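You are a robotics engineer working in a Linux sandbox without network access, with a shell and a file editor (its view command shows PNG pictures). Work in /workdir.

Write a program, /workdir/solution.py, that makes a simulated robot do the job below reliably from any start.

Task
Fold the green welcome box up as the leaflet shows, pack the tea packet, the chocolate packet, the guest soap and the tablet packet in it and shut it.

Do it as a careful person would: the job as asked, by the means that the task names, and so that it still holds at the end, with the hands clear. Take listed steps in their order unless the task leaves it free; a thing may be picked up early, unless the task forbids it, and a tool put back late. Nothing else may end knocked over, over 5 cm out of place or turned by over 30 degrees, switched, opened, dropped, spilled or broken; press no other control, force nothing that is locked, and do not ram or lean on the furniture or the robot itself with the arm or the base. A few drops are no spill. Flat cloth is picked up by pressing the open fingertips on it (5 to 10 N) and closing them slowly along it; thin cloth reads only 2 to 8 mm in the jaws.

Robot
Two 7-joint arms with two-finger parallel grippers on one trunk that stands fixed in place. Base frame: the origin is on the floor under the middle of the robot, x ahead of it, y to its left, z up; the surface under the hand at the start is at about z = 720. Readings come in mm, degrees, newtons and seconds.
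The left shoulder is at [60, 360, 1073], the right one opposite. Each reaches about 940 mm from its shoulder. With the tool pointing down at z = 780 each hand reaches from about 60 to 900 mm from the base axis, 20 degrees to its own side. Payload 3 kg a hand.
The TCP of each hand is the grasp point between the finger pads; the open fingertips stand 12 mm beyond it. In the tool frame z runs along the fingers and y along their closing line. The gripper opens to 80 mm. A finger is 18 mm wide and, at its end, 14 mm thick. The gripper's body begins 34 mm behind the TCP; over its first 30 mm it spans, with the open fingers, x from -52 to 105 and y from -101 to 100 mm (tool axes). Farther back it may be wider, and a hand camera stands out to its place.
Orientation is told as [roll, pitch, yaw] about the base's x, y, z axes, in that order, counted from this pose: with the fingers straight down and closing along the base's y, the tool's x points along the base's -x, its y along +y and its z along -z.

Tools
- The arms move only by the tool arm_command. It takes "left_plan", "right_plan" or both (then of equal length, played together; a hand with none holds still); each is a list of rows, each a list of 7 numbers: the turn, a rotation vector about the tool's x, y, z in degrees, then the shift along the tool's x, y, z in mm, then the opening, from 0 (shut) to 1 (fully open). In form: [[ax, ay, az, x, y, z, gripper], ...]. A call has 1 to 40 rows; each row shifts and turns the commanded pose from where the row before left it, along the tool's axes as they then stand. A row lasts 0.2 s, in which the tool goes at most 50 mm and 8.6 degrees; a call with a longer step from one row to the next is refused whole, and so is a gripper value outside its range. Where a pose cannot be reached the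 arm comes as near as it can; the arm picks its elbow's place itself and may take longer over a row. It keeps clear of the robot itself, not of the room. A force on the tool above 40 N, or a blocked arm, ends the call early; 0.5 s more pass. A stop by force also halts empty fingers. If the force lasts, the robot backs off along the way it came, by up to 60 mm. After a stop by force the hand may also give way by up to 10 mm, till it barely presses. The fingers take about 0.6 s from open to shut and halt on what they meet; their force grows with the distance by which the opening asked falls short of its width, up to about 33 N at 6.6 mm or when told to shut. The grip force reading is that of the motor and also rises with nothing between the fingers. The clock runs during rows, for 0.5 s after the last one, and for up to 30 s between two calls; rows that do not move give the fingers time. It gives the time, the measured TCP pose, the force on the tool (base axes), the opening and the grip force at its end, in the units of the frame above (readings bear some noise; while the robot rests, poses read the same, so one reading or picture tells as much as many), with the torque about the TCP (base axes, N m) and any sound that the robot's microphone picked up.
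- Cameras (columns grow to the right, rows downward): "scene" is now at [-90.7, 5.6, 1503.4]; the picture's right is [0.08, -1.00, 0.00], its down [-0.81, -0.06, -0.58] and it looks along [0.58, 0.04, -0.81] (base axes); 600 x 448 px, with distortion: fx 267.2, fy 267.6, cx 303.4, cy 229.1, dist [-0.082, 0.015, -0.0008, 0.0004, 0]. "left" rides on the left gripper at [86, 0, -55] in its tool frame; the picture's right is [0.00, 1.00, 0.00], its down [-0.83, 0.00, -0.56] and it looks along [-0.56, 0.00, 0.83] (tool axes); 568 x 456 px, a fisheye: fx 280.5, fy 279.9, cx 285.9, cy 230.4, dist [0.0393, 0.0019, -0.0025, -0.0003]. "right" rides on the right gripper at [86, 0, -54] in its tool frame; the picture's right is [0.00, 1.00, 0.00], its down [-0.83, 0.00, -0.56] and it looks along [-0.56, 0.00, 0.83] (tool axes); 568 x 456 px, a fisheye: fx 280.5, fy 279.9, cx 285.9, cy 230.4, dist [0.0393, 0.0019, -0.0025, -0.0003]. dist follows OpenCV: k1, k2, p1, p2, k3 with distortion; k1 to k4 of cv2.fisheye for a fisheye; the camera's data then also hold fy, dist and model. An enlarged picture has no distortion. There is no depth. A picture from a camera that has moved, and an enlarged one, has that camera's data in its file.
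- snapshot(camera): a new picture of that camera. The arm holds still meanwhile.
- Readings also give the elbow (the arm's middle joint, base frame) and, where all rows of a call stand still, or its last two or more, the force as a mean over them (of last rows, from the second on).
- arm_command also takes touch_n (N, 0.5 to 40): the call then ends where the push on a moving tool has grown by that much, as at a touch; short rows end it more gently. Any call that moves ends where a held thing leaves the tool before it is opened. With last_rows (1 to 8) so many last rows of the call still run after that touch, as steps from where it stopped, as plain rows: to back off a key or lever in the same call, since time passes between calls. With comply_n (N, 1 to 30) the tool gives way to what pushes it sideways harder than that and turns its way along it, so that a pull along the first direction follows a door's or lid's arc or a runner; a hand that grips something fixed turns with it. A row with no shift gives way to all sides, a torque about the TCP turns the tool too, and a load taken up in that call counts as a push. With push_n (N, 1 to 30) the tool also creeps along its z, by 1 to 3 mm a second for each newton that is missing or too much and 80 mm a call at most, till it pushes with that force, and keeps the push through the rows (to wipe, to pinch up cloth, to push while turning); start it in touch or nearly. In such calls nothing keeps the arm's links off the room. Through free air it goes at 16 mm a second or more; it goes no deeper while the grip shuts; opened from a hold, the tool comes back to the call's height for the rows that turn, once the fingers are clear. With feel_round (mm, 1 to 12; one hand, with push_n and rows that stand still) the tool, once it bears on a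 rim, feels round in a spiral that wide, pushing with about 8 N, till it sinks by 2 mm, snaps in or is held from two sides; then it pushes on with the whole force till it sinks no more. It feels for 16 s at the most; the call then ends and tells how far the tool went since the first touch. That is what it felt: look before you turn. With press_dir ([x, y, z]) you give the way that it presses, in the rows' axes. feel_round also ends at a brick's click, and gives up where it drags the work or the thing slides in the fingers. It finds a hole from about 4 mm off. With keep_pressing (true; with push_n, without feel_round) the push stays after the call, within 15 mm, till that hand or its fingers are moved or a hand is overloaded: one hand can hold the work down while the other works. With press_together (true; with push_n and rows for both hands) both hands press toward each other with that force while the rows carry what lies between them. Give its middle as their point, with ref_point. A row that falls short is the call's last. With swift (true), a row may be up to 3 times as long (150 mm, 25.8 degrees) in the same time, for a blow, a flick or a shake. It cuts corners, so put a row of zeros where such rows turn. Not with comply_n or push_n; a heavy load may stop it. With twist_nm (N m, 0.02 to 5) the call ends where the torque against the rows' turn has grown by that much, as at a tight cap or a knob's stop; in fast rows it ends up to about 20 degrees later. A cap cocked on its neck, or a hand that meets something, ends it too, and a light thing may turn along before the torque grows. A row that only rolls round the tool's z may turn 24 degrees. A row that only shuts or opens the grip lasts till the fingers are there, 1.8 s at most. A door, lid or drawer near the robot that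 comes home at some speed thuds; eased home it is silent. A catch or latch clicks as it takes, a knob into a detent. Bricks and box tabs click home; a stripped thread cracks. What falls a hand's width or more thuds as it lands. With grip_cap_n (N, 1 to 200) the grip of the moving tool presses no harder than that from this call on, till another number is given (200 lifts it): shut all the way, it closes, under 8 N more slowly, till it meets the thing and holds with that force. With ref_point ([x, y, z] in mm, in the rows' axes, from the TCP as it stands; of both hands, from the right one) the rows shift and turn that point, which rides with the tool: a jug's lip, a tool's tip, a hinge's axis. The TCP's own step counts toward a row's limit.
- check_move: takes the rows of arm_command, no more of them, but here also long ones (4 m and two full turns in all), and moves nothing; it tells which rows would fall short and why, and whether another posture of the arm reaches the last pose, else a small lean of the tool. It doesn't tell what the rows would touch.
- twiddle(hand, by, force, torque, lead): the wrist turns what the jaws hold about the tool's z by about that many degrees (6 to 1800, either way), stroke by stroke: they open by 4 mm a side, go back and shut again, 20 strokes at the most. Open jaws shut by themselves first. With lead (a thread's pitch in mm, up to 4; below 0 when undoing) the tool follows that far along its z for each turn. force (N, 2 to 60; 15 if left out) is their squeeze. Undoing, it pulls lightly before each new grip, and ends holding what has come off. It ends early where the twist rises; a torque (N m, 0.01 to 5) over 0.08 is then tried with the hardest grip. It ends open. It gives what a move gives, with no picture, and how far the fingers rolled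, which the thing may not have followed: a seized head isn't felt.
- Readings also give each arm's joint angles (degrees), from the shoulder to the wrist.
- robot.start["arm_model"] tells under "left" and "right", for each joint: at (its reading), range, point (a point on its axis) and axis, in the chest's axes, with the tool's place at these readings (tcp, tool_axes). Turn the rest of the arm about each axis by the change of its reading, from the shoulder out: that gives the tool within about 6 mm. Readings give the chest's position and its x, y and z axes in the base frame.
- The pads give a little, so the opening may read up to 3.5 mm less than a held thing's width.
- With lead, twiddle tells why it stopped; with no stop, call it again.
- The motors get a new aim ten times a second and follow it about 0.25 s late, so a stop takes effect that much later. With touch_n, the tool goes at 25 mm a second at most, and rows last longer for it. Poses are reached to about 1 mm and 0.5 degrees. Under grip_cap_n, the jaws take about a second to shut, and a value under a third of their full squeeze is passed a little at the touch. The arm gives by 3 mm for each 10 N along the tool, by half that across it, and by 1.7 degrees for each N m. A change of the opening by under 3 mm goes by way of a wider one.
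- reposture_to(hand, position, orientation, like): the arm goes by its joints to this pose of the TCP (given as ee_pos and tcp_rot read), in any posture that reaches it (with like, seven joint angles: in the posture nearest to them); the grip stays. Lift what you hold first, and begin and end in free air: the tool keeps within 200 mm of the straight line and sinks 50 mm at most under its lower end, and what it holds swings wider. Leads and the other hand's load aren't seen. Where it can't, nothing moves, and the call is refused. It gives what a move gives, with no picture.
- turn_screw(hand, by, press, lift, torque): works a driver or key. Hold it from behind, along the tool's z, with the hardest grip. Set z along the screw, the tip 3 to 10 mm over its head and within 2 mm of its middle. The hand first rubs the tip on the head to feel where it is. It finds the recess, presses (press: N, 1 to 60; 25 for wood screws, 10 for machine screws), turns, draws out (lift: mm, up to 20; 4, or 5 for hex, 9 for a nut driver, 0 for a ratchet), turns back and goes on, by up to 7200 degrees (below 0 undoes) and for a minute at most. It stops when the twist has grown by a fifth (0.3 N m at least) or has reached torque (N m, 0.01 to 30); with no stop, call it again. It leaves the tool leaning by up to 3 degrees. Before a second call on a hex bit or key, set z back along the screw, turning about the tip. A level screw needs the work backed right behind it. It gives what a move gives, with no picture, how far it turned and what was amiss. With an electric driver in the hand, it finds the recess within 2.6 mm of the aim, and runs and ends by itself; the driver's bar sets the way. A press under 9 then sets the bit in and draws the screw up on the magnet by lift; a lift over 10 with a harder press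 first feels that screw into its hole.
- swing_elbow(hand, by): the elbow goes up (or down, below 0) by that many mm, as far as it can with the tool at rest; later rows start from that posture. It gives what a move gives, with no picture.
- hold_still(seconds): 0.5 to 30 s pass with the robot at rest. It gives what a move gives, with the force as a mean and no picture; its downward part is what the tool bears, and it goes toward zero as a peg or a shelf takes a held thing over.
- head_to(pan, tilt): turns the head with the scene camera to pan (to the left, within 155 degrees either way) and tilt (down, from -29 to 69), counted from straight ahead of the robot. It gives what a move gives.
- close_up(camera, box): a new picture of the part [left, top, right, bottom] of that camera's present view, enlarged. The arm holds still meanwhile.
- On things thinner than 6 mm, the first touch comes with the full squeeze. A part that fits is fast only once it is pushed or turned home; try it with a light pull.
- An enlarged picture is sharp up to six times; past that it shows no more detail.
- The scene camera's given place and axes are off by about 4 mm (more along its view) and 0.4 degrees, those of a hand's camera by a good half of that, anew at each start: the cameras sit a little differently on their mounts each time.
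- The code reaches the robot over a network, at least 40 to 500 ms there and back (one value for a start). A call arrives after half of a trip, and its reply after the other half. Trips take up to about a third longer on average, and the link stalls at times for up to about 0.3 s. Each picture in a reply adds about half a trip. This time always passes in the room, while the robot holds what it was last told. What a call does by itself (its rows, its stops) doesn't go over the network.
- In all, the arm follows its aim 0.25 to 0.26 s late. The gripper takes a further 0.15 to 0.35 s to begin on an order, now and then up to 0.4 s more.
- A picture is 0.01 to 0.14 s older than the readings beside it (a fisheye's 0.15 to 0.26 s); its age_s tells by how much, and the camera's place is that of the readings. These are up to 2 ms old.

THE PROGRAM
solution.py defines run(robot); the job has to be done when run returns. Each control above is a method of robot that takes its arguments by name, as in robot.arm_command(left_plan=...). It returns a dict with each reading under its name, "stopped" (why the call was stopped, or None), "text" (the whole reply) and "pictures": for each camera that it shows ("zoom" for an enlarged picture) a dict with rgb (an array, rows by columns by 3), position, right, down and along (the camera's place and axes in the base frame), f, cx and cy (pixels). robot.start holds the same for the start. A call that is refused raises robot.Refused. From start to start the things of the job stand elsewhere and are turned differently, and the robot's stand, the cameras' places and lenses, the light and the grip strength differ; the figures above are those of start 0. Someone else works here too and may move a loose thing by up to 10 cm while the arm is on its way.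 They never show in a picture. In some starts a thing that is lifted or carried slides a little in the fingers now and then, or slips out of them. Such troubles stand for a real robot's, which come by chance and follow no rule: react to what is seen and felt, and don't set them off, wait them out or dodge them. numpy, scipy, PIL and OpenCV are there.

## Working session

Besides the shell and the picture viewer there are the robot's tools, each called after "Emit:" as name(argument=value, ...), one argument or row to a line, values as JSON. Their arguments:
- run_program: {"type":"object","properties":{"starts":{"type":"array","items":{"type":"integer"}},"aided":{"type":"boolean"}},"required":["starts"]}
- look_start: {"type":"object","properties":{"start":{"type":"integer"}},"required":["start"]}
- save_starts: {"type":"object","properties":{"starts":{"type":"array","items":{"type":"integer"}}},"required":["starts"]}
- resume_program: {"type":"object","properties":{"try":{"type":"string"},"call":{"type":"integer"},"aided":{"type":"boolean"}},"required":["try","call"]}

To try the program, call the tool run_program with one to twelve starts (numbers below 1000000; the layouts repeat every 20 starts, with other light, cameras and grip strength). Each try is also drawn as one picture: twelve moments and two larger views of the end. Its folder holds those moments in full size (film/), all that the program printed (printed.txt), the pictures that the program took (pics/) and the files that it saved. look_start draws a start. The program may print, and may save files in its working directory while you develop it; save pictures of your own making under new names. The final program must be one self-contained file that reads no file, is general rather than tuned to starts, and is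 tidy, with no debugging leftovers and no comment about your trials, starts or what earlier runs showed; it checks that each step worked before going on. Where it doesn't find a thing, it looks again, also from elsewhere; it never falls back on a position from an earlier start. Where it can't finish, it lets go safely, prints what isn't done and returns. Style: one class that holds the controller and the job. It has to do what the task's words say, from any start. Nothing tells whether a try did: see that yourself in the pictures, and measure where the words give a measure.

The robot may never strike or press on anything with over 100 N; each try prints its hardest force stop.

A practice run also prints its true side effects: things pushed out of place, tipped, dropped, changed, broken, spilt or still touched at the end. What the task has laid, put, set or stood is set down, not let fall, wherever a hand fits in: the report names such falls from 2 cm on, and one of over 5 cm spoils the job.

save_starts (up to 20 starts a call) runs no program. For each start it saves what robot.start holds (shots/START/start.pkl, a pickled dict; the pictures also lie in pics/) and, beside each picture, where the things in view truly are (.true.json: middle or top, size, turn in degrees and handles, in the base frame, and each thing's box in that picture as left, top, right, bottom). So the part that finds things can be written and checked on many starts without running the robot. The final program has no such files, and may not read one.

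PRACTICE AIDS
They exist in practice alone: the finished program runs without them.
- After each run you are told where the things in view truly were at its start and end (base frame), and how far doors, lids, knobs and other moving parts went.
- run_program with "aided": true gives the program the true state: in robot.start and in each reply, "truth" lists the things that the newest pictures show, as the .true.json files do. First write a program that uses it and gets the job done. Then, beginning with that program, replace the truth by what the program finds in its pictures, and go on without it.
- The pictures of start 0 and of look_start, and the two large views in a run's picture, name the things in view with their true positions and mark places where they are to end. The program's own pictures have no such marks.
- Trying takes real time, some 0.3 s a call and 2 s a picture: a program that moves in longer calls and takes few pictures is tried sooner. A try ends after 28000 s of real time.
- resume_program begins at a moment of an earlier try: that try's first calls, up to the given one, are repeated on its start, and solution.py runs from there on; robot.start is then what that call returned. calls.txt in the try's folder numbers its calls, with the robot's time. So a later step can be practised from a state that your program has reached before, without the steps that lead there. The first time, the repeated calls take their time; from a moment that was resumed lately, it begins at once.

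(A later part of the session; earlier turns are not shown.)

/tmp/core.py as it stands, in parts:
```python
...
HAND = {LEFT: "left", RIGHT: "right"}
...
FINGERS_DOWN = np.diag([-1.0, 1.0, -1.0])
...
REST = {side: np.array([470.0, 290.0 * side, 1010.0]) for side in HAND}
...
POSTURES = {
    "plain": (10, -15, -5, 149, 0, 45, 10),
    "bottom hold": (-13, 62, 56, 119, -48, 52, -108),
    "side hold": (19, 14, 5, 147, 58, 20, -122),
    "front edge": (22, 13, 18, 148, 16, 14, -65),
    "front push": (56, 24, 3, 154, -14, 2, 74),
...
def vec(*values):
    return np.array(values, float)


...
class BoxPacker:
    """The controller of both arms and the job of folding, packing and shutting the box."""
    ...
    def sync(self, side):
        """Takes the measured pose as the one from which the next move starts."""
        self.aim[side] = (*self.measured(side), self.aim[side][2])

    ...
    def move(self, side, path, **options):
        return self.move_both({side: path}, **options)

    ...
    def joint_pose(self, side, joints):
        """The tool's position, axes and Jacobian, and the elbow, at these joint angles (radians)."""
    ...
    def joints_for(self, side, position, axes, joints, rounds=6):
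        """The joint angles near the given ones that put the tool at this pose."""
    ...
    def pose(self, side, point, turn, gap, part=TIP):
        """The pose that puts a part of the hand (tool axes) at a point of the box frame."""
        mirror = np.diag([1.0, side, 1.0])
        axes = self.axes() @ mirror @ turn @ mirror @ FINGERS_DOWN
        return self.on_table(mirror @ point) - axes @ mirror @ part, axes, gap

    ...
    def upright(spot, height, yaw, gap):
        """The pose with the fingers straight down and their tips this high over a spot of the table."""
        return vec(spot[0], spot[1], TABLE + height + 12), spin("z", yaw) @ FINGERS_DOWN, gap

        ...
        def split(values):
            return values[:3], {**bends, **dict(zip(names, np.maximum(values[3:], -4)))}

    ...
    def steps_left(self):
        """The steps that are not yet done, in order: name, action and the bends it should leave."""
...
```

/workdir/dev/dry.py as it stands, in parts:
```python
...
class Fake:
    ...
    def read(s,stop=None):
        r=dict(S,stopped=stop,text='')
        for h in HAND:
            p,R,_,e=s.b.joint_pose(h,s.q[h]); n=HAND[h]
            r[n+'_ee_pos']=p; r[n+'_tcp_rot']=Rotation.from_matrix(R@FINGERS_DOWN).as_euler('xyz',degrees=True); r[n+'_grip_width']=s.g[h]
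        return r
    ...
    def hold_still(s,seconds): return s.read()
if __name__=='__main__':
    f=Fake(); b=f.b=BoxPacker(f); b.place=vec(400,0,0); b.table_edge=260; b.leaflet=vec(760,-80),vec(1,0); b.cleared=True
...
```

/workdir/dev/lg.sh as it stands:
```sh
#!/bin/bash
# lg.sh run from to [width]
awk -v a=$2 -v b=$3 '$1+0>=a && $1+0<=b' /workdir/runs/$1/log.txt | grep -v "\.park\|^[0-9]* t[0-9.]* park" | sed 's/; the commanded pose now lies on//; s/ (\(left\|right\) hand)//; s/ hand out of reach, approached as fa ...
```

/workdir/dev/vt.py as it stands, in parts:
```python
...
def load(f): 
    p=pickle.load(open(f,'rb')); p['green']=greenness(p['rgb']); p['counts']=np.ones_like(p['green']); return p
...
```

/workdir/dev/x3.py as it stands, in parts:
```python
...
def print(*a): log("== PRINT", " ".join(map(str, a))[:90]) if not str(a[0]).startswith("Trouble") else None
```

```bash
cd /workdir/dev; grep -B1 "\.reach" ../runs/091_start25/log.txt | grep -v '^--' | sed 's/\[ */[/g; s/  */ /g; s/\. / /g; s/\.\]/]/g' | sed 's/F\[[^]]*\] g[0-9.]* //; s/\(J\[[^]]*\]\).*/\1/' | sed -n '1,40p' | cut -c1-130; head -c 1500 ../runs/091_start25/calls.txt; cat vt.py | head -30
```

```text
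72 t182.8 lift_front.reposture r[480.3 -53.2 1009.7] J[-38 42 82 111 -26 82 -126]
73 t184.9 lift_front.reach r[21 1.4 28.7] J[-14 63 56 106 -43 62 -121]
76 t191.0 lift_front.reposture l[419.6 189.8 1010.1] J[37 -22 -12 151 -6 50 -58]
77 t193.4 lift_front.reach l[-134 26.7 26.1] J[52 23 1 148 -2 9 -33]
99 t236.8 lift_front.reposture r[480.7 -52.6 1009.8] J[-38 43 83 111 -26 83 -125]
100 t238.8 lift_front.reach r[23.5 1.1 29.3] J[-14 63 56 106 -42 62 -121]
103 t244.9 lift_front.reposture l[419.6 190.1 1010.1] J[37 -22 -12 151 -6 51 -57]
104 t247.4 lift_front.reach l[-133.7 25.9 27.7] J[51 23 1 148 -1 10 -34]
124 t292.4 fold_front.reposture r[461.6 -237.7 1009.7] J[11 -18 -2 149 32 50 -105]
125 t294.4 fold_front.reach r[0.1 -181.6 30.2] J[16 24 7 142 75 22 -143]
128 t299.8 fold_front.reposture l[420.1 190.1 1009.8] J[53 -28 -28 156 -26 44 48]
129 t302.4 fold_front.reach l[-142 -41 18.4] J[71 29 -12 140 -18 7 80]
143 t348.1 make_room.reposture r[420.1 -190 1010.3] J[157 44 -128 160 57 43 -108]
144 t350.3 make_room.reach r[-84.9 -44 96.6] J[132 47 -69 148 100 30 -113]
155 t376.1 fold_back.reposture r[419.8 -237.5 1010 ] J[7 -26 3 157 35 50 -103]
156 t378.1 fold_back.reach r[-1.3 -180.8 29.4] J[18 21 8 148 90 20 -152]
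159 t383.6 fold_back.reposture l[560 189.7 1009.7] J[46 1 -26 128 -2 52 17]
160 t386.3 fold_back.reach l[295.1 -8.3 27.5] J[42 61 -17 73 18 49 19]
182 t451.8 make_room.reposture r[419.9 -189.8 1010.7] J[146 58 -118 159 71 55 -115]
183 t454.0 make_room.reach r[-88.6 -44.8 95.6] J[150 62 -74 154 107 40 -102]
194 t479.5 fold_ears.reposture r[466.4 -236.7 1009.5] J[12 -18 -3 149 32 49 -102]
195 t481.5 fold_ears.reach r[-0.2 -180.9 28.8] J[17 24 6 141 78 21 -143]
198 t488.5 fold_ears.reposture l[502 260.2 1010.1] J[48 -16 -45 144 33 49 -93]
199 t490.3 fold_ears.reach l[36.3 207.2 95.6] J[53 22 -42 140 79 49 -129]
214 t545.8 fold_ears.reposture l[465.7 237 1010.4] J[14 -18 -4 150 32 48 -102]
215 t547.8 fold_ears.reach l[0.3 182.3 28.3] J[18 24 5 141 78 22 -143]
218 t554.7 fold_ears.reposture r[504.7 -260 1009.9] J[48 -15 -45 143 33 50 -94]
219 t556.5 fold_ears.reach r[36.8 -206 96.4] J[53 22 -41 139 79 49 -128]
234 t609.2 raise_side.reposture r[419.6 -189.7 1009.7] J[159 44 -127 161 60 39 -108]
235 t611.5 raise_side.reach r[-89.5 -46 95.4] J[133 50 -69 147 104 29 -113]
239 t619.8 raise_side.reposture l[457.6 259.5 1009.7] J[-25 -24 39 147 17 54 -97]
240 t621.8 raise_side.reach l[-10 236.2 26.3] J[-15 26 24 146 -44 16 -48]
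259 t668.1 raise_side.reposture r[419.7 -190.3 1010.1] J[159 44 -127 162 60 39 -108]
260 t670.3 raise_side.reach r[-90.9 -46.5 95 ] J[132 48 -68 147 105 27 -116]
264 t678.4 raise_side.reposture l[458 260.2 1010.4] J[-25 -23 39 147 17 54 -96]
265 t680.5 raise_side.reach l[-9.9 235.5 25.8] J[-14 26 24 146 -44 16 -47]
284 t728.2 raise_side.reposture r[420.1 -189.9 1009.7] J[159 44 -127 161 60 39 -108]
285 t730.5 raise_side.reach r[-90.2 -44.9 96.3] J[130 47 -67 147 103 26 -115]
289 t738.9 raise_side.reposture l[462.3 260.3 1010 ] J[-26 -23 39 146 17 54 -97]
290 t740.9 raise_side.reach l[-9.8 236.2 25.3] J[-16 26 24 145 -44 17 -48]
1 1.5 s reposture_to
2 4.0 s reposture_to
3 5.4 s head_to
4 5.7 s snapshot
5 6.1 s close_up
6 7.3 s close_up
7 10.4 s arm_command
8 10.7 s close_up
9 16.9 s arm_command
10 17.2 s close_up
11 20.4 s reposture_to
12 20.8 s close_up
13 23.6 s reposture_to
14 25.1 s reposture_to
15 26.7 s reposture_to
16 28.3 s reposture_to
17 28.6 s close_up
18 29.1 s close_up
19 51.9 s arm_command
20 52.2 s close_up
21 54.5 s arm_command
22 56.2 s arm_command
23 58.0 s arm_command
24 58.4 s close_up
25 60.9 s arm_command
26 63.7 s arm_command
27 65.1 s arm_command
28 66.9 s arm_command
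29 70.5 s arm_command
30 70.9 s close_up
31 73.1 s arm_command
32 74.7 s arm_command
33 76.9 s arm_command
34 77.2 s close_up
35 81.0 s arm_command
36 83.8 s arm_command
37 85.2 s arm_command
38 87.0 s arm_command
39 90.7 s arm_command
40 91.0 s close_up
41 93.2 s arm_command
42 94.9 s arm_command
43 96.9 s arm_command
44 97.2 s close_up
45 101.0 s arm_command
46 103.8 s arm_command
47 105.2 s arm_command
48 107.0 s arm_command
49 109.0 s arm_command
50 110.7 s reposture_to
51 113.3 s arm_command
52 115.5 s reposture_to
53 115.8 s close_up
54 116.3 s close_up
55 141.8 s reposture_to
56 144.1 s reposture_to
57 144.4 s close_up
58 149.7 s arm_command
59 151.0 s arm_command
60 153.3 s arm_command
61 154.5 s arm_command
62 157.3 s arm_command
63 160.4 s arm_command
64 164.4 s arm_command
65 167.4 s arm_command
66 169.6 s arm_command
67 171.6 s arm_command
68 172.7 s reposture_to
69 174.7 s arm_command
70 175.9 s repoimport glob,pickle,time,sys
exec(''.join(open(f).read() for f in sorted(glob.glob('/workdir/dev/src/*.py'))))
from PIL import Image
np.set_printoptions(precision=1,suppress=True,linewidth=200)
def load(f): 
    p=pickle.load(open(f,'rb')); p['green']=greenness(p['rgb']); p['counts']=np.ones_like(p['green']); return p
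def show(ims,c=3,name='all'):
    n=len(ims); o=np.zeros((-(-n//c)*456,c*600,3),np.uint8)
    for i,m in enumerate(ims): m=m[:456,:600]; o[i//c*456:i//c*456+m.shape[0],i%c*600:i%c*600+m.shape[1]]=m
    Image.fromarray(o).save(f'/workdir/{name}.png')
def over(p,place,bends,packed=False):
    d=draw_box(p,place,bends,packed,1); e=cv2.Canny(d,50,100)>0; m=p['rgb'].copy(); m[e]=(255,0,255); return m
def mark(m,p,name,place,col=(255,0,255)):
    l,w,h=PACKETS[name]; q=project(p,np.c_[placed(rectangle(l/2,w/2),place),np.full(4,720+h)]); cv2.polylines(m,[np.int32(q*16)],True,col,1,16,4)
```

```bash
cd /workdir/dev; cat > k1.py <<'EOF'
from dry import *
f=Fake(); b=f.b=BoxPacker(f)
cases=[(-1,[-38,42,82,111,-26,82,-126],[-14,63,56,106,-43,62,-121]),(1,[37,-22,-12,151,-6,50,-58],[52,23,1,148,-2,9,-33]),(-1,[11,-18,-2,149,32,50,-105],[16,24,7,142,75,22,-143]),
(1,[53,-28,-28,156,-26,44,48],[71,29,-12,140,-18,7,80]),(-1,[157,44,-128,160,57,43,-108],[132,47,-69,148,100,30,-113]),(-1,[7,-26,3,157,35,50,-103],[18,21,8,148,90,20,-152]),
(1,[46,1,-26,128,-2,52,17],[42,61,-17,73,18,49,19]),(1,[48,-16,-45,144,33,49,-93],[53,22,-42,140,79,49,-129]),(1,[-25,-24,39,147,17,54,-97],[-15,26,24,146,-44,16,-48])]
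for s,a,c in cases:
    a=np.radians(a); c=np.radians(c); p0,R0=b.joint_pose(s,a)[:2]; p1,R1=b.joint_pose(s,c)[:2]
    q=a; ab=vec(*p1[:2],max(p1[2],880))
    for p in np.r_[np.linspace(p0,ab,20),np.linspace(ab,p1,20)]: q=b.joints_for(s,p,R1,q)
    print(np.degrees(q).round(), np.degrees(c).round(), b.joint_pose(s,q)[3].round(), b.joint_pose(s,c)[3].round(), b.joint_pose(s,a)[3].round())
EOF
python3 k1.py
```

```text
[ -14.   63.   56.  106.  -42.   62. -121.] [ -14.   63.   56.  106.  -43.   62. -121.] [ 370. -365. 1177.] [ 370. -367. 1175.] [ 284. -431. 1300.]
[ 51.  23.   1. 148.  -3.   9. -32.] [ 52.  23.   1. 148.  -2.   9. -33.] [ 183.  203. 1332.] [ 182.  202. 1332.] [  36.  400. 1396.]
[  16.   24.    7.  142.   75.   22. -143.] [  16.   24.    7.  142.   75.   22. -143.] [ 253. -294. 1328.] [ 253. -294. 1328.] [  42. -366. 1399.]
[ 72.  29. -12. 140. -16.   7.  79.] [ 71.  29. -12. 140. -18.   7.  80.] [ 147.  153. 1310.] [ 149.  154. 1310.] [  41.  450. 1386.]
[ 121.   33.  -59.  147.   96.   16. -116.] [ 132.   47.  -69.  148.  100.   30. -113.] [  14. -146. 1315.] [ -51. -122. 1267.] [ -83. -229. 1336.]
[  17.   21.    9.  148.   90.   20. -152.] [  18.   21.    8.  148.   90.   20. -152.] [ 238. -292. 1339.] [ 237. -291. 1339.] [  -4. -364. 1393.]
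[ 41.  61. -15.  73.  16.  49.  20.] [ 42.  61. -17.  73.  18.  49.  19.] [ 313.  172. 1159.] [ 310.  167. 1157.] [ 142.  328. 1388.]
[  51.   21.  -40.  140.   78.   48. -129.] [  53.   22.  -42.  140.   79.   49. -129.] [ 211.  257. 1344.] [ 210.  253. 1343.] [  83.  422. 1393.]
[-14.  26.  24. 146. -43.  16. -48.] [-15.  26.  24. 146. -44.  16. -48.] [ 268.  379. 1324.] [ 268.  381. 1324.] [  19.  283. 1388.]
```

```bash
cd /workdir; ls shots | tr '\n' ' '; python3 - <<'EOF'
import json,glob,numpy as np
for n in range(20):
    fs=glob.glob(f'shots/{n}/pics/*scene*.true.json')+glob.glob(f'shots/{n}/*scene*.true.json')
    T=json.load(open(fs[0]))
    T=T if isinstance(T,list) else T.get('things',T)
    if n==0: print([ (t['name']) for t in T])
    for t in T:
        if 'leaf' in t['name']: print(n,t.get('centre'),t.get('yaw'),t.get('size'),t.get('tilt'))
EOF
grep -h "edge" runs/08*/log.txt runs/09*/log.txt | grep "^==" | sort | uniq | head -20
```

```text
0 1 10 11 12 13 14 15 16 17 18 19 2 3 4 5 6 7 8 9 ['green welcome box', 'tea packet', 'green welcome box inside', 'chocolate packet', 'guest soap', 'tablet packet', 'green welcome box right lid wing', 'green welcome box right back ear', 'welcome box leaflet', 'green welcome box right inner wall', 'green welcome box left back ear', 'green welcome box right wall top', 'green welcome box left lid wing', 'green welcome box left inner wall', 'green welcome box left wall top', 'green welcome box right outer wall']
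0 [800.0, -64.0, 853.0] -91.0 [420.0, 193.0, 265.0] 0
1 [769.0, -225.0, 853.0] -104.0 [420.0, 193.0, 265.0] 0
2 [794.0, -136.0, 853.0] -86.0 [420.0, 193.0, 265.0] 0
6 [834.0, -119.0, 853.0] -89.0 [420.0, 193.0, 265.0] 0
8 [870.0, -160.0, 853.0] -89.0 [420.0, 193.0, 265.0] 0
14 [915.0, -136.0, 853.0] -89.0 [420.0, 193.0, 265.0] 0
16 [859.0, -94.0, 853.0] -91.0 [420.0, 193.0, 265.0] 0
==   TROUBLE RuntimeError: the fingertip did not reach the table beside the edge
==   edge 16 leaflet [ 734.8 -217.9] -15.4
==   edge 16 leaflet [ 818.3 -137.4] 1.6
==   edge 223 leaflet [ 680.  -209.3] -13.0
==   edge 223 leaflet [ 681.7 -208.3] -14.0
==   edge 223 leaflet [ 682.  -208.7] -14.0
==   edge 275 leaflet [ 764.6 -145.5] 4.0
==   edge 275 leaflet [ 764.9 -145.9] 4.0
==   edge 282 leaflet [804.9   3.3] -14.4
==   edge 323 leaflet [769.9 -54.4] -10.0
==   edge 323 leaflet [770.2 -54.4] -10.0
==   edge 323 leaflet [772.1 -53.9] -11.0
==   edge 323 leaflet [813.8 -53.9] -3.0
==   edge 323 leaflet [814.2 -54.3] -3.0
==   edge 323 leaflet [814.6 -55.6] -3.0
==   edge 330 leaflet [872.2 -54.5] -5.7
== PRINT Not done: make room, lift the front edge, fold the front wall, fold the back wall, fold th
== STEP lift the front edge call 113 t231 real 270 clicks 0
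== STEP lift the front edge call 124 t272 real 270 clicks 0
== STEP lift the front edge call 130 t287 real 281 clicks 0
```

```bash
cd /workdir/dev; cat > k2.py <<'EOF'
# posture study: k2.py X step-prefix[,..] [posture names]
from dry import *
import sys
def record(X,only=None,X0=400):
    f=Fake(); b=f.b=BoxPacker(f); b.place=vec(X0,0,0); b.table_edge=260; b.leaflet=vec(760,-80),vec(1,0); b.cleared=True
    b.holds=lambda *a:True; b.held_offset=lambda *a:0
    segs=[]; cur={}
    def reach(side,pose,posture):
        q=b.joints_for(side,pose[0],pose[1],np.radians(POSTURES[posture]),40); f.q[side]=q; f.g[side]=pose[2]; b.reading=f.read(); b.aim[side]=pose; b.arrival_gap[side]=pose[2]
        cur[side]=dict(side=side,name=posture,step=name,poses=[pose[:2]],other=[None]); segs.append(cur[side])
    def park(*sides,rest=None):
        for s in sides: cur.pop(s,None); b.pressing.discard(s); f.q[s]=b.joints_for(s,REST[s],FINGERS_DOWN,np.radians(POSTURES['plain']),40); b.reading=f.read(); b.sync(s)
    b.reach=reach; b.park=park
    old=f.note
    def note():
        for s in cur:
            p,R=b.joint_pose(s,f.q[s])[:2]; lp,lR=cur[s]['poses'][-1]
            if np.linalg.norm(p-lp)>12 or Rotation.from_matrix(lR.T@R).magnitude()>0.08: cur[s]['poses'].append((p,R))
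    f.note=note
    def pick(name):
        side=1 if name[0] in 'tc' and name[1]!='a' else -1; b.move(side,[b.upright((560,350*side),130,0,80),b.upright((560,350*side),10,0,80)]); return side
    b.pick=pick
    b.out_of_place=lambda:False
    while b.steps_left():
        name,action,exp=b.steps_left()[0]
        if b.bends['back']>55: b.place=vec(X,0,0)
        action(); b.park(1,-1); b.bends.update(exp)
        if name.startswith('roll'): b.locked.add(1 if 'left' in name else -1)
    return b,segs
def points(b,side,q):
    model=b.arms[side]; chest=vec(0,0,1073); axes,pts=np.array(model['axis']),np.array(model['point'])+chest
    turns=Rotation.from_rotvec(axes*(q-np.radians(model['at']))[:,None]).as_matrix(); T,m=np.eye(3),np.zeros(3)
    for i,p in enumerate(pts.copy()):
        pts[i]=T@p+m; m=m+T@(p-turns[i]@p); T=T@turns[i]
    return pts
def walk(b,side,q,poses):
    out=[]; lim=np.array(b.arms[side]['range'])
    for p,R in poses:
        q=b.joints_for(side,p,R,q,8); t,_,J,e=b.joint_pose(side,q); d=np.degrees(q); m=np.minimum(d-lim[:,0],lim[:,1]-d)
        out.append((np.linalg.svd(J)[1][-1],m.min(),m.argmin()+1,e[1]*side,np.linalg.norm(t-p),abs(d[5]),e[2]))
    return q,np.array(out)
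def candidates(b,side,p,R,n=120):
    rng=np.random.default_rng(0); lim=np.array(b.arms[side]['range']); C=[]
    for _ in range(n):
        q=np.radians(rng.uniform([-90,-20,-100,70,-160,-20,-200],[120,85,100,165,160,110,115])); q=b.joints_for(side,p,R,q,60); t,RR,_,e=b.joint_pose(side,q)
        if np.linalg.norm(t-p)<.5 and np.abs(RR-R).max()<.01 and q[1]>-0.3 and all(np.abs(np.degrees(q-c)).max()>14 for c in C): C.append(q)
    return C
def study(b,seg,top=6):
    side=seg['side']; p,R=seg['poses'][0]; above=vec(*p[:2],max(p[2],880)); aside=vec(np.clip(above[0],420,560),side*np.clip(side*above[1]+50,190,260),1010)
    back=[(x,R) for x in np.r_[np.linspace(p,above,5),np.linspace(above,aside,10)]]
    now=b.joints_for(side,p,R,np.radians(POSTURES[seg['name']]),40); rows=[]
    for k,q in enumerate([now]+candidates(b,side,p,R)):
        _,w=walk(b,side,q,seg['poses']); qs,u=walk(b,side,q,back); al=np.r_[w,u]
        score=min(w[:,0].min()/.2,u[:,0].min()/.12,al[:,1].min()/15,1.3)-max(0,al[:,3].max()-440)/100-max(0,170-al[:,3].min())/100-(al[:,4].max()>2)
        rows.append((k==0,score,'%5.2f %-32s sv %.3f/%.3f margin %3.0f(j%d)/%3.0f(j%d) elbow y %.0f..%.0f z%.0f j6 %.0f'%(score,str(np.degrees(q).round().astype(int).tolist()).replace(' ',''),w[:,0].min(),u[:,0].min(),w[:,1].min(),w[w[:,1].argmin(),2],u[:,1].min(),u[u[:,1].argmin(),2],al[:,3].min(),al[:,3].max(),w[:,6].min(),w[:,5].min())))
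    print('##',seg['step'],'|',seg['name'],HAND[side]); print(' now',rows[0][2])
    for r in sorted(rows[1:],key=lambda r:-r[1])[:top]: print('    ',r[2])
if __name__=='__main__':
    b,segs=record(float(sys.argv[1])); seen=set()
    for s in segs:
        if (s['name'] not in seen) and (len(sys.argv)<3 or s['name'] in sys.argv[2].split(',')) and (s['name']!='pinch' or 1):
            seen.add(s['name']); study(b,s,int(sys.argv[3]) if len(sys.argv)>3 else 3)
EOF
time OMP_NUM_THREADS=1 python3 k2.py 465
```

```text
## lift the front edge | bottom hold right
 now  0.26 [-18,61,58,116,-45,56,-113]      sv 0.457/0.422 margin  37(j2)/ 38(j2) elbow y 379..544 z1178 j6 55
      1.30 [36,35,5,119,17,46,-153]         sv 0.454/0.457 margin  55(j4)/ 40(j4) elbow y 204..349 z1276 j6 44
      1.30 [20,37,20,119,3,44,-144]         sv 0.452/0.449 margin  55(j4)/ 40(j4) elbow y 242..334 z1269 j6 43
      1.30 [-2,46,41,119,-21,47,-128]       sv 0.451/0.204 margin  51(j2)/ 36(j7) elbow y 274..355 z1239 j6 45
## lift the front edge | front edge left
 now  0.98 [58,21,0,154,-2,5,-31]           sv 0.196/0.202 margin  17(j4)/ 15(j4) elbow y 182..408 z1322 j6 2
      0.98 [60,21,-1,154,4,5,-35]           sv 0.196/0.201 margin  17(j4)/ 15(j4) elbow y 179..420 z1322 j6 2
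      0.95 [51,21,4,154,-15,5,-21]          sv 0.190/0.196 margin  17(j4)/ 15(j4) elbow y 190..381 z1322 j6 2
      0.88 [38,22,12,152,-36,8,-5]          sv 0.176/0.178 margin  18(j4)/ 15(j4) elbow y 207..337 z1319 j6 5
## fold the front wall | side hold right
 now  0.88 [13,21,14,149,91,17,-154]        sv 0.197/0.200 margin  24(j4)/ 13(j4) elbow y 296..353 z1327 j6 17
      0.94 [-34,36,56,154,56,-6,-132]       sv 0.187/0.158 margin  19(j4)/ 16(j4) elbow y 212..437 z1280 j6 4
      0.89 [10,21,17,149,91,16,-154]        sv 0.189/0.193 margin  24(j4)/ 13(j4) elbow y 302..346 z1327 j6 16
      0.81 [38,20,-10,149,94,25,-153]       sv 0.253/0.227 margin  24(j4)/ 12(j4) elbow y 247..408 z1329 j6 25
## fold the front wall | front push left
 now  0.25 [79,27,-15,146,-17,4,83]         sv 0.253/0.227 margin  19(j7)/ 16(j4) elbow y 121..470 z1295 j6 0
      0.18 [76,27,-13,145,-24,5,88]         sv 0.234/0.222 margin  12(j7)/ 15(j4) elbow y 124..454 z1298 j6 0
     -0.26 [86,28,-18,146,2,4,68]           sv 0.278/0.225 margin  27(j4)/ 17(j4) elbow y 114..523 z1288 j6 0
     -0.34 [50,27,8,141,-58,13,114]         sv 0.175/0.199 margin   0(j7)/  5(j7) elbow y 136..381 z1300 j6 4
## fold the back wall | flap edge left
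 now  0.78 [43,59,-16,76,17,47,19]          sv 0.166/0.314 margin  19(j4)/ 40(j2) elbow y 165..331 z1150 j6 11
      1.00 [1,69,43,74,-52,57,51]           sv 0.201/0.215 margin  20(j2)/ 30(j2) elbow y 296..422 z1088 j6 18
      0.79 [29,58,2,77,-5,46,30]            sv 0.157/0.315 margin  18(j4)/ 41(j2) elbow y 206..332 z1146 j6 11
      0.69 [45,60,-20,76,21,47,17]          sv 0.165/0.314 margin  19(j4)/ 39(j2) elbow y 157..330 z1149 j6 12
## fold the left ears | ears left
 now  0.99 [49,20,-38,140,78,47,-128]       sv 0.226/0.317 margin  18(j4)/ 29(j4) elbow y 156..417 z1299 j6 20
      0.98 [36,18,-24,140,74,43,-127]       sv 0.197/0.380 margin  18(j4)/ 29(j4) elbow y 179..393 z1305 j6 15
      0.96 [51,21,-40,140,79,48,-129]       sv 0.227/0.302 margin  18(j4)/ 29(j4) elbow y 153..421 z1298 j6 20
      0.81 [21,16,-9,140,71,39,-126]        sv 0.163/0.362 margin  18(j4)/ 30(j4) elbow y 201..375 z1307 j6 10
## raise the left wall | pinch right
 now -1.00 [76,16,-23,159,16,-14,-53]       sv 0.138/0.080 margin  11(j6)/  0(j1) elbow y 170..270 z1306 j6 14
      0.48 [17,15,18,145,-103,7,44]         sv 0.127/0.073 margin  28(j4)/  7(j4) elbow y 277..426 z1312 j6 6
      0.40 [-10,20,45,146,-103,15,39]       sv 0.181/0.048 margin  26(j4)/  7(j4) elbow y 309..409 z1295 j6 14
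      0.29 [-98,-17,147,159,0,-14,-40]      sv 0.159/0.084 margin   6(j3)/  9(j4) elbow y 161..329 z1304 j6 14
## raise the left wall | side edge left
 now  0.24 [-12,25,22,147,-42,15,-49]       sv 0.067/0.205 margin   4(j6)/ 21(j4) elbow y 173..376 z1268 j6 0
      0.58 [4,23,9,149,-22,11,-64]          sv 0.115/0.239 margin  11(j6)/ 21(j4) elbow y 216..342 z1299 j6 2
      0.42 [21,22,-2,150,1,10,-81]          sv 0.084/0.251 margin  13(j6)/ 21(j4) elbow y 192..376 z1306 j6 1
      0.41 [-8,24,18,147,-37,14,-53]        sv 0.082/0.222 margin   6(j6)/ 21(j4) elbow y 190..366 z1279 j6 0
## roll in the right wall | inward pinch left
 now  0.36 [9,11,38,161,32,-11,101]         sv 0.094/0.043 margin   9(j6)/ 13(j4) elbow y 261..308 z1300 j6 1
      0.37 [7,12,45,158,53,-11,83]          sv 0.075/0.046 margin   6(j6)/ 10(j4) elbow y 261..343 z1288 j6 2
      0.36 [9,11,39,161,33,-11,101]         sv 0.093/0.043 margin   9(j6)/ 13(j4) elbow y 262..307 z1300 j6 1
      0.27 [62,11,-7,149,95,-1,48]          sv 0.069/0.045 margin  25(j4)/  5(j7) elbow y 162..432 z1309 j6 0
## roll in the right wall | lid push right
 now  1.30 [13,-4,5,135,0,48,19]            sv 0.408/0.495 margin  28(j4)/ 37(j4) elbow y 273..349 z1320 j6 42
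      1.30 [39,-4,-20,135,-2,48,20]         sv 0.404/0.451 margin  28(j4)/ 37(j4) elbow y 233..381 z1319 j6 42
      1.30 [22,-4,-3,135,0,48,19]           sv 0.410/0.501 margin  28(j4)/ 37(j4) elbow y 259..360 z1320 j6 42
      1.30 [57,-5,-38,135,-4,48,22]         sv 0.368/0.375 margin  29(j4)/ 37(j4) elbow y 202..412 z1312 j6 43
## roll in the right wall | roll right
 now  1.04 [-25,16,38,152,43,14,-30]        sv 0.209/0.218 margin  22(j4)/ 20(j4) elbow y 222..384 z1318 j6 6
      1.11 [-38,19,48,154,29,11,-20]        sv 0.222/0.197 margin  20(j4)/ 19(j4) elbow y 231..411 z1318 j6 5
      1.10 [33,14,-17,149,65,26,-45]        sv 0.220/0.253 margin  25(j4)/ 19(j4) elbow y 175..405 z1308 j6 16
      0.98 [-9,14,23,151,52,18,-37]         sv 0.195/0.222 margin  23(j4)/ 20(j4) elbow y 213..351 z1317 j6 8
## roll in the left wall | leaning pinch right
 now  0.95 [-11,18,51,151,39,5,-92]         sv 0.189/0.179 margin  21(j4)/ 20(j4) elbow y 268..343 z1310 j6 0
      1.05 [53,12,-10,146,72,19,-115]       sv 0.210/0.211 margin  25(j4)/ 17(j4) elbow y 212..421 z1330 j6 18
      0.96 [69,14,-26,145,75,22,-117]       sv 0.224/0.205 margin  25(j4)/ 16(j4) elbow y 187..453 z1327 j6 22
      0.91 [-9,18,49,150,43,6,-95]          sv 0.183/0.181 margin  21(j4)/ 20(j4) elbow y 279..337 z1311 j6 0
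## fold the flap | flap left
 now  1.09 [24,5,-13,142,84,61,38]          sv 0.429/0.502 margin  16(j4)/ 30(j4) elbow y 278..366 z1340 j6 52
      1.10 [-34,7,46,142,80,56,38]          sv 0.359/0.439 margin  16(j4)/ 31(j4) elbow y 334..397 z1322 j6 45
      1.10 [-4,5,16,142,82,59,38]           sv 0.415/0.486 margin  16(j4)/ 30(j4) elbow y 325..353 z1337 j6 49
      1.09 [11,5,1,142,83,60,38]            sv 0.423/0.495 margin  16(j4)/ 30(j4) elbow y 303..359 z1340 j6 51
## fold the left wing | wing left
 now  1.30 [19,20,-16,138,85,68,25]         sv 0.418/0.487 margin  23(j5)/ 33(j4) elbow y 275..371 z1329 j6 50
      1.30 [32,22,-28,137,87,72,25]         sv 0.430/0.418 margin  23(j5)/ 33(j4) elbow y 258..376 z1326 j6 52
      1.30 [53,30,-50,138,93,82,25]         sv 0.360/0.220 margin  21(j5)/ 33(j4) elbow y 214..399 z1309 j6 57
      1.30 [2,20,2,138,81,62,26]            sv 0.400/0.504 margin  23(j5)/ 33(j4) elbow y 300..366 z1330 j6 47
## lower the lid | lid clamp left
 now  1.30 [31,11,-17,146,102,52,11]        sv 0.416/0.410 margin  21(j4)/ 24(j4) elbow y 264..383 z1341 j6 49
      1.30 [36,11,-22,146,102,53,11]        sv 0.422/0.401 margin  21(j4)/ 23(j4) elbow y 254..390 z1340 j6 50
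      1.30 [56,14,-42,146,104,57,12]        sv 0.419/0.333 margin  20(j4)/ 23(j4) elbow y 215..424 z1333 j6 55
      1.30 [4,11,10,145,100,47,10]          sv 0.383/0.404 margin  22(j4)/ 24(j4) elbow y 311..351 z1339 j6 44
## shut the lid | backstop right
 now  1.30 [-11,52,48,94,-11,68,-147]       sv 0.364/0.350 margin  40(j2)/ 47(j2) elbow y 346..425 z1185 j6 59
      1.30 [-9,51,47,94,-9,67,-148]         sv 0.364/0.354 margin  41(j2)/ 45(j7) elbow y 342..417 z1189 j6 59
      1.30 [29,40,-1,93,28,72,-170]         sv 0.381/0.381 margin  35(j7)/ 29(j7) elbow y 219..316 z1231 j6 63
      1.30 [6,43,27,94,9,67,-159]           sv 0.370/0.369 margin  48(j7)/ 36(j7) elbow y 288..359 z1219 j6 58
## shut the lid | tuck left
 now  0.18 [70,1,-21,148,35,8,30]           sv 0.088/0.121 margin  26(j4)/  9(j4) elbow y 161..457 z1307 j6 1
      0.51 [7,1,42,148,31,7,34]             sv 0.102/0.125 margin  13(j6)/ 13(j4) elbow y 240..329 z1297 j6 0
      0.47 [-9,2,58,148,28,7,36]            sv 0.095/0.103 margin  13(j6)/ 14(j4) elbow y 233..304 z1301 j6 1
      0.41 [25,1,24,148,32,8,33]            sv 0.082/0.133 margin  10(j6)/ 11(j4) elbow y 254..370 z1285 j6 1
real	0m29.305s
user	0m29.059s
sys	0m0.116s
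```

```bash
cd /workdir/dev; (OMP_NUM_THREADS=1 python3 k2.py 500 "pinch,side edge,inward pinch,tuck,roll,leaning pinch" 2 > /tmp/a.txt &  OMP_NUM_THREADS=1 python3 k2.py 540 "pinch,side edge,inward pinch,tuck,roll,leaning pinch,ears,backstop,wing" 2 > /tmp/b.txt; wait); cat /tmp/a.txt; echo; cat /tmp/b.txt
```

```text
## raise the left wall | pinch right
 now -1.00 [68,18,-21,155,9,-12,-52]        sv 0.151/0.072 margin  13(j6)/  0(j1) elbow y 178..285 z1302 j6 12
      0.52 [16,18,17,142,-98,6,36]          sv 0.119/0.066 margin  31(j4)/  8(j4) elbow y 282..405 z1303 j6 5
      0.42 [-11,23,43,143,-100,15,32]       sv 0.179/0.051 margin  30(j4)/  8(j4) elbow y 307..380 z1287 j6 14
## raise the left wall | side edge left
 now  0.27 [-14,28,23,141,-40,19,-52]       sv 0.054/0.248 margin   9(j6)/ 28(j4) elbow y 201..382 z1272 j6 0
      0.59 [3,25,9,143,-20,15,-67]          sv 0.119/0.282 margin  16(j6)/ 28(j4) elbow y 222..343 z1297 j6 1
      0.58 [19,25,-2,144,1,14,-82]          sv 0.116/0.292 margin  17(j6)/ 28(j4) elbow y 198..363 z1301 j6 0
## roll in the right wall | inward pinch left
 now  0.51 [13,12,30,156,26,-8,103]         sv 0.103/0.063 margin  13(j6)/ 13(j4) elbow y 261..316 z1299 j6 3
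      0.50 [13,12,31,156,30,-8,99]          sv 0.099/0.063 margin  13(j6)/ 12(j4) elbow y 263..329 z1298 j6 3
      0.41 [14,13,32,154,44,-8,87]          sv 0.081/0.064 margin  12(j6)/ 11(j4) elbow y 264..364 z1293 j6 3
## roll in the right wall | roll right
 now  1.20 [-20,19,31,147,37,17,-26]        sv 0.240/0.248 margin  27(j4)/ 26(j4) elbow y 227..379 z1308 j6 10
      1.29 [-33,22,42,148,23,14,-16]        sv 0.257/0.241 margin  26(j4)/ 25(j4) elbow y 240..410 z1309 j6 8
      1.21 [26,17,-12,144,60,27,-41]        sv 0.243/0.276 margin  30(j4)/ 25(j4) elbow y 180..385 z1300 j6 18
## roll in the left wall | leaning pinch right
 now  1.06 [-7,20,43,146,34,9,-90]          sv 0.211/0.210 margin  25(j4)/ 24(j4) elbow y 290..340 z1307 j6 0
      1.26 [63,17,-24,141,71,25,-115]       sv 0.251/0.242 margin  30(j4)/ 21(j4) elbow y 190..436 z1319 j6 24
      1.11 [48,15,-9,142,66,21,-112]        sv 0.221/0.233 margin  29(j4)/ 21(j4) elbow y 216..407 z1323 j6 19
## shut the lid | tuck left
 now  0.51 [67,5,-21,142,40,11,24]          sv 0.105/0.149 margin  32(j4)/ 14(j4) elbow y 169..438 z1301 j6 3
      0.65 [3,6,42,144,22,8,38]             sv 0.130/0.137 margin  17(j6)/ 18(j4) elbow y 243..311 z1294 j6 1
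      0.59 [20,5,26,143,28,9,33]            sv 0.119/0.149 margin  16(j6)/ 17(j4) elbow y 248..349 z1290 j6 0

## fold the left ears | ears left
 now  1.00 [45,30,-37,126,76,54,-124]       sv 0.260/0.325 margin  27(j4)/ 42(j4) elbow y 140..365 z1268 j6 25
      1.18 [30,26,-21,127,69,47,-122]       sv 0.236/0.428 margin  27(j4)/ 42(j4) elbow y 170..361 z1279 j6 22
      0.95 [3,24,7,128,59,38,-117]          sv 0.189/0.374 margin  28(j4)/ 42(j4) elbow y 211..358 z1286 j6 13
## raise the left wall | pinch right
 now -0.59 [59,20,-17,150,3,-10,-51]        sv 0.163/0.056 margin  17(j6)/ 16(j4) elbow y 188..546 z1295 j6 10
      0.67 [62,21,-27,148,-31,-10,-22]      sv 0.142/0.084 margin  16(j6)/ 12(j4) elbow y 175..444 z1291 j6 10
      0.57 [13,21,17,138,-91,6,25]          sv 0.113/0.072 margin  35(j4)/ 12(j4) elbow y 286..354 z1292 j6 4
## raise the left wall | side edge left
 now  0.34 [-15,32,25,134,-38,23,-56]       sv 0.068/0.300 margin  20(j6)/ 35(j4) elbow y 264..388 z1283 j6 0
      0.75 [18,28,-2,136,1,17,-83]          sv 0.149/0.339 margin  21(j6)/ 35(j4) elbow y 202..353 z1294 j6 0
      0.67 [29,29,-11,136,15,18,-94]        sv 0.134/0.334 margin  21(j6)/ 35(j4) elbow y 186..363 z1293 j6 0
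## roll in the right wall | inward pinch left
 now  0.64 [14,15,23,151,18,-5,106]         sv 0.127/0.095 margin  13(j7)/ 13(j7) elbow y 262..324 z1294 j6 0
      0.63 [14,15,23,151,20,-5,104]         sv 0.126/0.095 margin  15(j7)/ 14(j7) elbow y 263..328 z1294 j6 0
      0.54 [18,15,23,150,34,-5,93]          sv 0.108/0.094 margin  18(j6)/ 16(j4) elbow y 266..358 z1293 j6 1
## roll in the right wall | roll right
 now  1.30 [-14,22,25,140,33,20,-23]        sv 0.277/0.285 margin  34(j4)/ 32(j4) elbow y 229..373 z1295 j6 14
      1.30 [20,20,-8,138,54,28,-36]         sv 0.276/0.304 margin  36(j4)/ 33(j4) elbow y 185..366 z1288 j6 21
      1.30 [4,20,8,139,45,24,-31]           sv 0.267/0.288 margin  35(j4)/ 33(j4) elbow y 208..353 z1293 j6 17
## roll in the left wall | leaning pinch right
 now  1.22 [-3,22,36,140,29,12,-89]         sv 0.244/0.246 margin  32(j4)/ 30(j4) elbow y 313..337 z1300 j6 5
      1.30 [58,20,-22,135,66,27,-113]       sv 0.278/0.285 margin  36(j4)/ 28(j4) elbow y 193..407 z1309 j6 26
      1.24 [-15,26,45,141,11,10,-75]        sv 0.288/0.149 margin  30(j4)/ 30(j4) elbow y 251..371 z1293 j6 3
## fold the left wing | wing left
 now  1.30 [18,29,-16,124,83,70,31]         sv 0.415/0.489 margin  31(j5)/ 43(j4) elbow y 268..358 z1300 j6 48
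      1.30 [31,31,-30,124,87,76,31]         sv 0.437/0.418 margin  30(j5)/ 44(j4) elbow y 241..347 z1294 j6 51
      1.30 [48,40,-49,124,95,88,31]         sv 0.438/0.258 margin  27(j5)/ 44(j4) elbow y 191..309 z1271 j6 58
## shut the lid | backstop right
 now  1.30 [-3,62,45,70,-13,80,-150]        sv 0.262/0.261 margin  31(j2)/ 37(j2) elbow y 318..422 z1137 j6 71
      1.30 [17,53,12,70,16,80,-164]         sv 0.267/0.267 margin  41(j2)/ 32(j7) elbow y 248..336 z1171 j6 71
      1.30 [28,53,-4,69,28,83,-169]         sv 0.269/0.269 margin  37(j7)/ 29(j7) elbow y 216..312 z1172 j6 74
## shut the lid | tuck left
 now  0.62 [64,9,-21,136,42,15,19]          sv 0.125/0.185 margin  38(j4)/ 21(j4) elbow y 175..412 z1292 j6 5
      0.87 [-8,12,47,139,4,10,48]           sv 0.173/0.125 margin  21(j6)/ 26(j4) elbow y 249..323 z1288 j6 1
      0.83 [11,10,30,138,20,11,36]          sv 0.165/0.174 margin  21(j6)/ 24(j4) elbow y 249..326 z1287 j6 1
```

```bash
cd /workdir/dev; ./lg.sh 091_start25 338 372 330; ./lg.sh 091_start25 400 435 330 | cut -c1-330 | tail -18
```

```text
339 close_up scene look_at_box.look_at_box
340 reposture l[420 190.3 1009.9] F[0 -1 0] g37.5 J[-1 -32 28 162 41 34 83] lebaea:77 lefrea:76 leouwa:44 lewato:7 riinwa:5 riwato:23 B(478,0,1)
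341 reach l[-83.5 75.6 112.6] F[1 0 -1] g35.8 J[17 11 28 160 24 -10 109] bawa:70 frwa:70 lebaea:77 lefrea:76 leouwa:44 lewato:7 li:6 rifrea:76 B(478,0,1)
342 brace l[-61.3 68.9 26.6] F[0 0 0] g35.8 bawa:70 frwa:70 lebaea:77 lefrea:76 leouwa:44 lewato:7 li:6 rifrea:76 B(478,0,1)
343 brace l[-62.5 67.8 26.5] F[0 -1 0] g35.8 bawa:70 frwa:70 lebaea:77 lefrea:76 leouwa:44 lewato:7 li:6 rifrea:76 B(478,0,1)
344 brace l[-63.2 68.2 26.8] F[0 0 0] g7.1 bawa:70 frwa:70 lebaea:77 lefrea:76 leouwa:44 lewato:7 li:6 rifrea:76 B(481,0,0)
345 brace l[-62.3 75.7 21.8] F[-1 0 0] g7.1 bawa:70 frwa:70 lebaea:77 lefrea:76 leouwa:44 lewato:7 li:6 rifrea:76 B(481,0,0)
346 brace l[-60.8 74.5 16.8] F[0 1 0] g7.1 STOP 9: F touch bawa:70 frwa:69 lebaea:77 lefrea:76 leouwa:44 lewato:7 li:6 rifrea:76 B(481,0,0)
347 brace l[-60.3 74.4 17.9] F[1 1 2] g2.6 bawa:70 frwa:75 lebaea:77 lefrea:76 leouwa:44 lewato:7 li:6 rifrea:76 B(480,1,1)
348 brace l[-57.8 74.9 18.4] F[1 0 0] g2.6 bawa:70 frwa:84 lebaea:77 lefrea:78 leouwa:40 lewato:7 li:6 rifrea:76 B(481,2,2)
349 reposture r[543.6 -247.3 1009.8] F[1 0 0] g21.6 J[12 -4 1 133 0 51 12] bawa:70 frwa:84 lebaea:77 lefrea:78 leouwa:40 lewato:7 li:6 rifrea:76 B(481,2,2)
350 reach r[59.7 -200.9 260.5] F[0 0 0] g0.0 J[15 -1 4 132 0 49 17] bawa:71 frwa:84 lebaea:77 lefrea:78 leouwa:39 lewato:7 li:6 rifrea:76 B(480,2,2)
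351 brace r[160.1 -50 190.2] F[0 -1 -1] g0.0 bawa:71 frwa:84 lebaea:77 lefrea:78 leouwa:39 lewato:7 li:6 B(480,2,2)
352 brace r[52 -50.5 196.2] F[0 1 0] g0.0 bawa:87 frwa:84 lebaea:82 lefrea:78 leouwa:38 lewato:7 li:10 B(480,2,1)
353 brace l[-55.1 74.1 19.8] F[-1 1 4] g2.6 bawa:88 frwa:90 lebaea:82 lefrea:84 leouwa:35 lewato:7 li:10 tufl:3 B(481,1,1,t1)
354 press l[-54.5 73.1 18.3] F[-2 1 8] g2.6 bawa:88 frwa:90 lebaea:82 lefrea:85 leouwa:34 lewato:7 li:10 tufl:3 B(482,0,1)
355 brace r[99.2 -50.9 195.5] F[0 0 0] g0.0 bawa:88 frwa:90 lebaea:82 lefrea:85 leouwa:34 lewato:7 li:7 B(482,-1,1)
356 brace r[0 -201.2 258.4] F[1 0 0] g0.0 bawa:88 frwa:90 lebaea:82 lefrea:85 leouwa:34 lewato:7 li:7 rifrea:75 B(483,-1,1)
358 reposture r[470.4 -289.6 1010.2] F[0 0 0] g0.0 J[11 -18 -1 148 0 50 10] bawa:88 frwa:90 lebaea:82 lefrea:85 leouwa:34 lewato:7 li:7 rifrea:75 B(482,-1,1)
359 reposture r[476 -259.1 1009.9] F[0 0 1] g0.0 J[-26 -19 33 146 38 55 -20] bawa:88 frwa:90 lebaea:82 lefrea:85 leouwa:34 lewato:7 li:7 rifrea:76 B(482,-1,1)
360 reach r[-10 -264.1 34.9] F[-1 0 0] g51.9 J[-22 25 32 148 37 11 -31] bawa:88 frwa:90 lebaea:82 lefrea:85 leouwa:34 lewato:7 riinwa:5 riwato:23 B(483,0,1)
361 t910.2 roll_side r[-10.1 -254.4 14 ] F[0 0 0] g51.9 STOP 3: F passed its limit at 40 N (the reading bawa:83 frwa:90 lebaea:78 lefrea:85 leouwa:34 lewato:7 riinwa:5 riouwa:12 riwato:23 B(483,0,1)
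362 withdraw r[-10.2 -254.3 13.9] F[-1 -1 0] g51.9 bawa:79 frwa:90 lebaea:77 lefrea:85 leouwa:34 lewato:7 riinwa:5 riouwa:12 riwato:23 B(483,0,1)
363 withdraw r[-9.5 -277.9 78.8] F[0 1 1] g51.9 bawa:78 frwa:90 lebaea:77 lefrea:85 leouwa:34 lewato:7 riinwa:5 riwato:23 B(483,0,1)
365 reposture r[469.8 -289.7 1010.2] F[0 -1 0] g51.9 J[12 -18 -2 148 -1 50 10] bawa:77 frwa:90 lebaea:77 lefrea:85 leouwa:34 lewato:7 li:6 rifrea:77 B(483,0,1)
366 ease l[-53.4 72.6 18.4] F[-3 1 9] g2.6 bawa:77 frwa:90 lebaea:77 lefrea:85 leouwa:34 lewato:7 li:6 rifrea:77 B(483,0,1)
367 withdraw l[-53.4 72.9 18 ] F[0 2 2] g35.8 bawa:77 frwa:85 lebaea:76 lefrea:82 leouwa:34 lewato:7 li:6 rifrea:76 B(483,0,1)
368 withdraw l[-51.7 90.9 84.6] F[0 0 0] g35.8 bawa:76 frwa:75 lebaea:76 lefrea:76 leouwa:34 lewato:7 li:6 B(483,0,1)
370 reposture l[470.1 290.2 1009.6] F[0 -1 0] g35.8 J[10 -18 0 148 0 50 10] lefrea:76 leouwa:34 lewato:7 rifrea:76 riinwa:5 riwato:23 B(483,0,1)
371 close_up scene look_at_box.look_at_box
372 reposture l[420.4 189.7 1010.3] F[0 1 0] g35.8 J[161 43 -129 162 57 37 -104] LIMIT1 lebaea:76 lefrea:76 leouwa:34 lewato:7 li:6 riinwa:5 B(483,0,1)
415 brace r[99.5 -50.6 196.1] F[1 0 -1] g0.0 bawa:88 frwa:90 lebaea:77 lefrea:75 leouwa:10 lewato:7 li:7 B(488,0,1)
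416 brace r[1 -199.5 260 ] F[1 0 0] g0.0 bawa:88 frwa:90 lebaea:78 lefrea:75 leouwa:10 lewato:7 li:7 rifrea:75 B(488,0,1)
418 reposture r[470.4 -289.5 1010.3] F[0 0 0] g0.0 J[11 -18 -1 148 0 50 10] bawa:88 frwa:90 lebaea:78 lefrea:75 leouwa:10 lewato:7 li:7 rifrea:75 B(488,0,1)
419 reposture r[482.5 -259.3 1009.8] F[0 -1 1] g0.0 J[-26 -18 32 145 37 55 -19] bawa:88 frwa:90 lebaea:78 lefrea:75 leouwa:10 lewato:7 li:7 rifrea:75 B(488,0,1)
420 reach r[-9.6 -254.1 64.5] F[0 0 -1] g51.9 J[-22 20 33 148 35 16 -26] bawa:88 frwa:90 lebaea:78 lefrea:75 leouwa:10 lewato:7 riinwa:5 riwato:23 B(488,0,1)
421 t1055.7 roll_side r[-10.1 -239.4 36 ] F[0 -2 2] g51.3 bawa:88 frwa:91 lebaea:78 lefrea:76 leouwa:9 lewato:7 riinwa:9 riwato:32 B(488,0,1)
422 t1061.8 roll_side r[-10 -76.5 63.1] F[1 0 0] g48.9 frwa:91 lebaea:77 lefrea:76 leouwa:9 lewato:7 ribaea:78 rifrea:76 riouwa:9 riwato:22 B(489,0,1)
423 t1063.8 roll_side r[-5.7 -79.5 46.1] F[-2 -3 36] g37.7 frwa:92 lebaea:76 lefrea:75 lewato:7 ribaea:78 rifrea:76 riwato:22 B(489,0,1)
424 t1065.6 roll_side r[-4.6 -80.5 40.3] F[-1 5 4] g27.3 STOP 5: F passed its limit at 41 N (the reading frwa:92 lebaea:76 lefrea:75 leouwa:5 lewato:7 ribaea:77 rifrea:88 riouwa:12 riwato:22 B(490,-1,1)
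425 withdraw r[-3.4 -77.2 40.8] F[0 17 -5] g49.2 the left forearm leant on something, up to 36 N bawa:79 frwa:90 lebaea:76 lefrea:76 leouwa:9 lewato:7 ribaea:77 rifrea:75 riouwa:9 riwato:22 B(491,-1,2)
426 withdraw r[-2.3 -77.3 41.2] F[0 15 -3] g49.5 STOP 2: the arm was blocked (forearm on the oth the right forearm leant on something, up to 40 N bawa:78 frwa:90 lebaea:76 lefrea:76 leouwa:11 lewato:7 ribaea:77 rifrea:75 riouwa:10 riwato:22 B(492,-1,1)
427 withdraw r[0.8 -77.7 40.9] F[1 17 -1] g49.2 STOP 1: the arm was blocked (forearm on the othe the left forearm leant on something, up to 45 N bawa:76 frwa:90 lebaea:76 lefrea:76 leouwa:12 lewato:7 ribaea:77 rifrea:73 riouwa:10 riwato:22 B(497,1,0)
428 withdraw r[3.1 -77.3 41 ] F[2 16 -1] g49.4 the left forearm leant on something, up to 46 N bawa:76 frwa:90 lebaea:76 lefrea:76 leouwa:13 lewato:7 ribaea:77 rifrea:73 riouwa:11 riwato:22 B(498,2,0)
429 withdraw r[4.3 -76.9 41.6] F[2 14 0] g49.6 STOP 1: the arm was blocked (forearm on the oth the left forearm leant on something, up to 40 N frwa:89 lebaea:76 lefrea:76 leouwa:13 lewato:7 ribaea:77 rifrea:72 riinwa:4 riouwa:11 riwato:22 B(499,3,0)
430 ease l[-39 77.7 18.3] F[-1 -14 3] g2.7 STOP 2: the arm was blocked (forearm on the othe the left forearm leant on something, up to 44 N frwa:89 lebaea:76 lefrea:76 leouwa:13 lewato:7 ribaea:77 rifrea:71 riinwa:4 riouwa:10 riwato:22 B(501,2,0)
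431 withdraw l[-38.7 77.3 18.1] F[0 0 0] g35.8 the left forearm leant on something, up to 39 N bawa:74 frwa:89 lebaea:76 lefrea:70 leouwa:10 lewato:7 ribaea:77 rifrea:82 riouwa:11 riwato:22 B(498,-5,0)
432 withdraw l[-40 94.7 85.5] F[0 1 0] g35.8 bawa:74 frwa:89 lebaea:76 lefrea:69 leouwa:9 ribaea:77 rifrea:81 riouwa:12 riwato:22 B(496,-4,1)
434 reposture l[470.5 290.4 1009.7] F[0 0 0] g35.8 J[12 -18 -2 148 -1 50 10] bawa:74 frwa:89 lefrea:69 li:6 ribaea:77 rifrea:81 riinwa:4 riouwa:12 riwato:22 B(496,-4,1)
```

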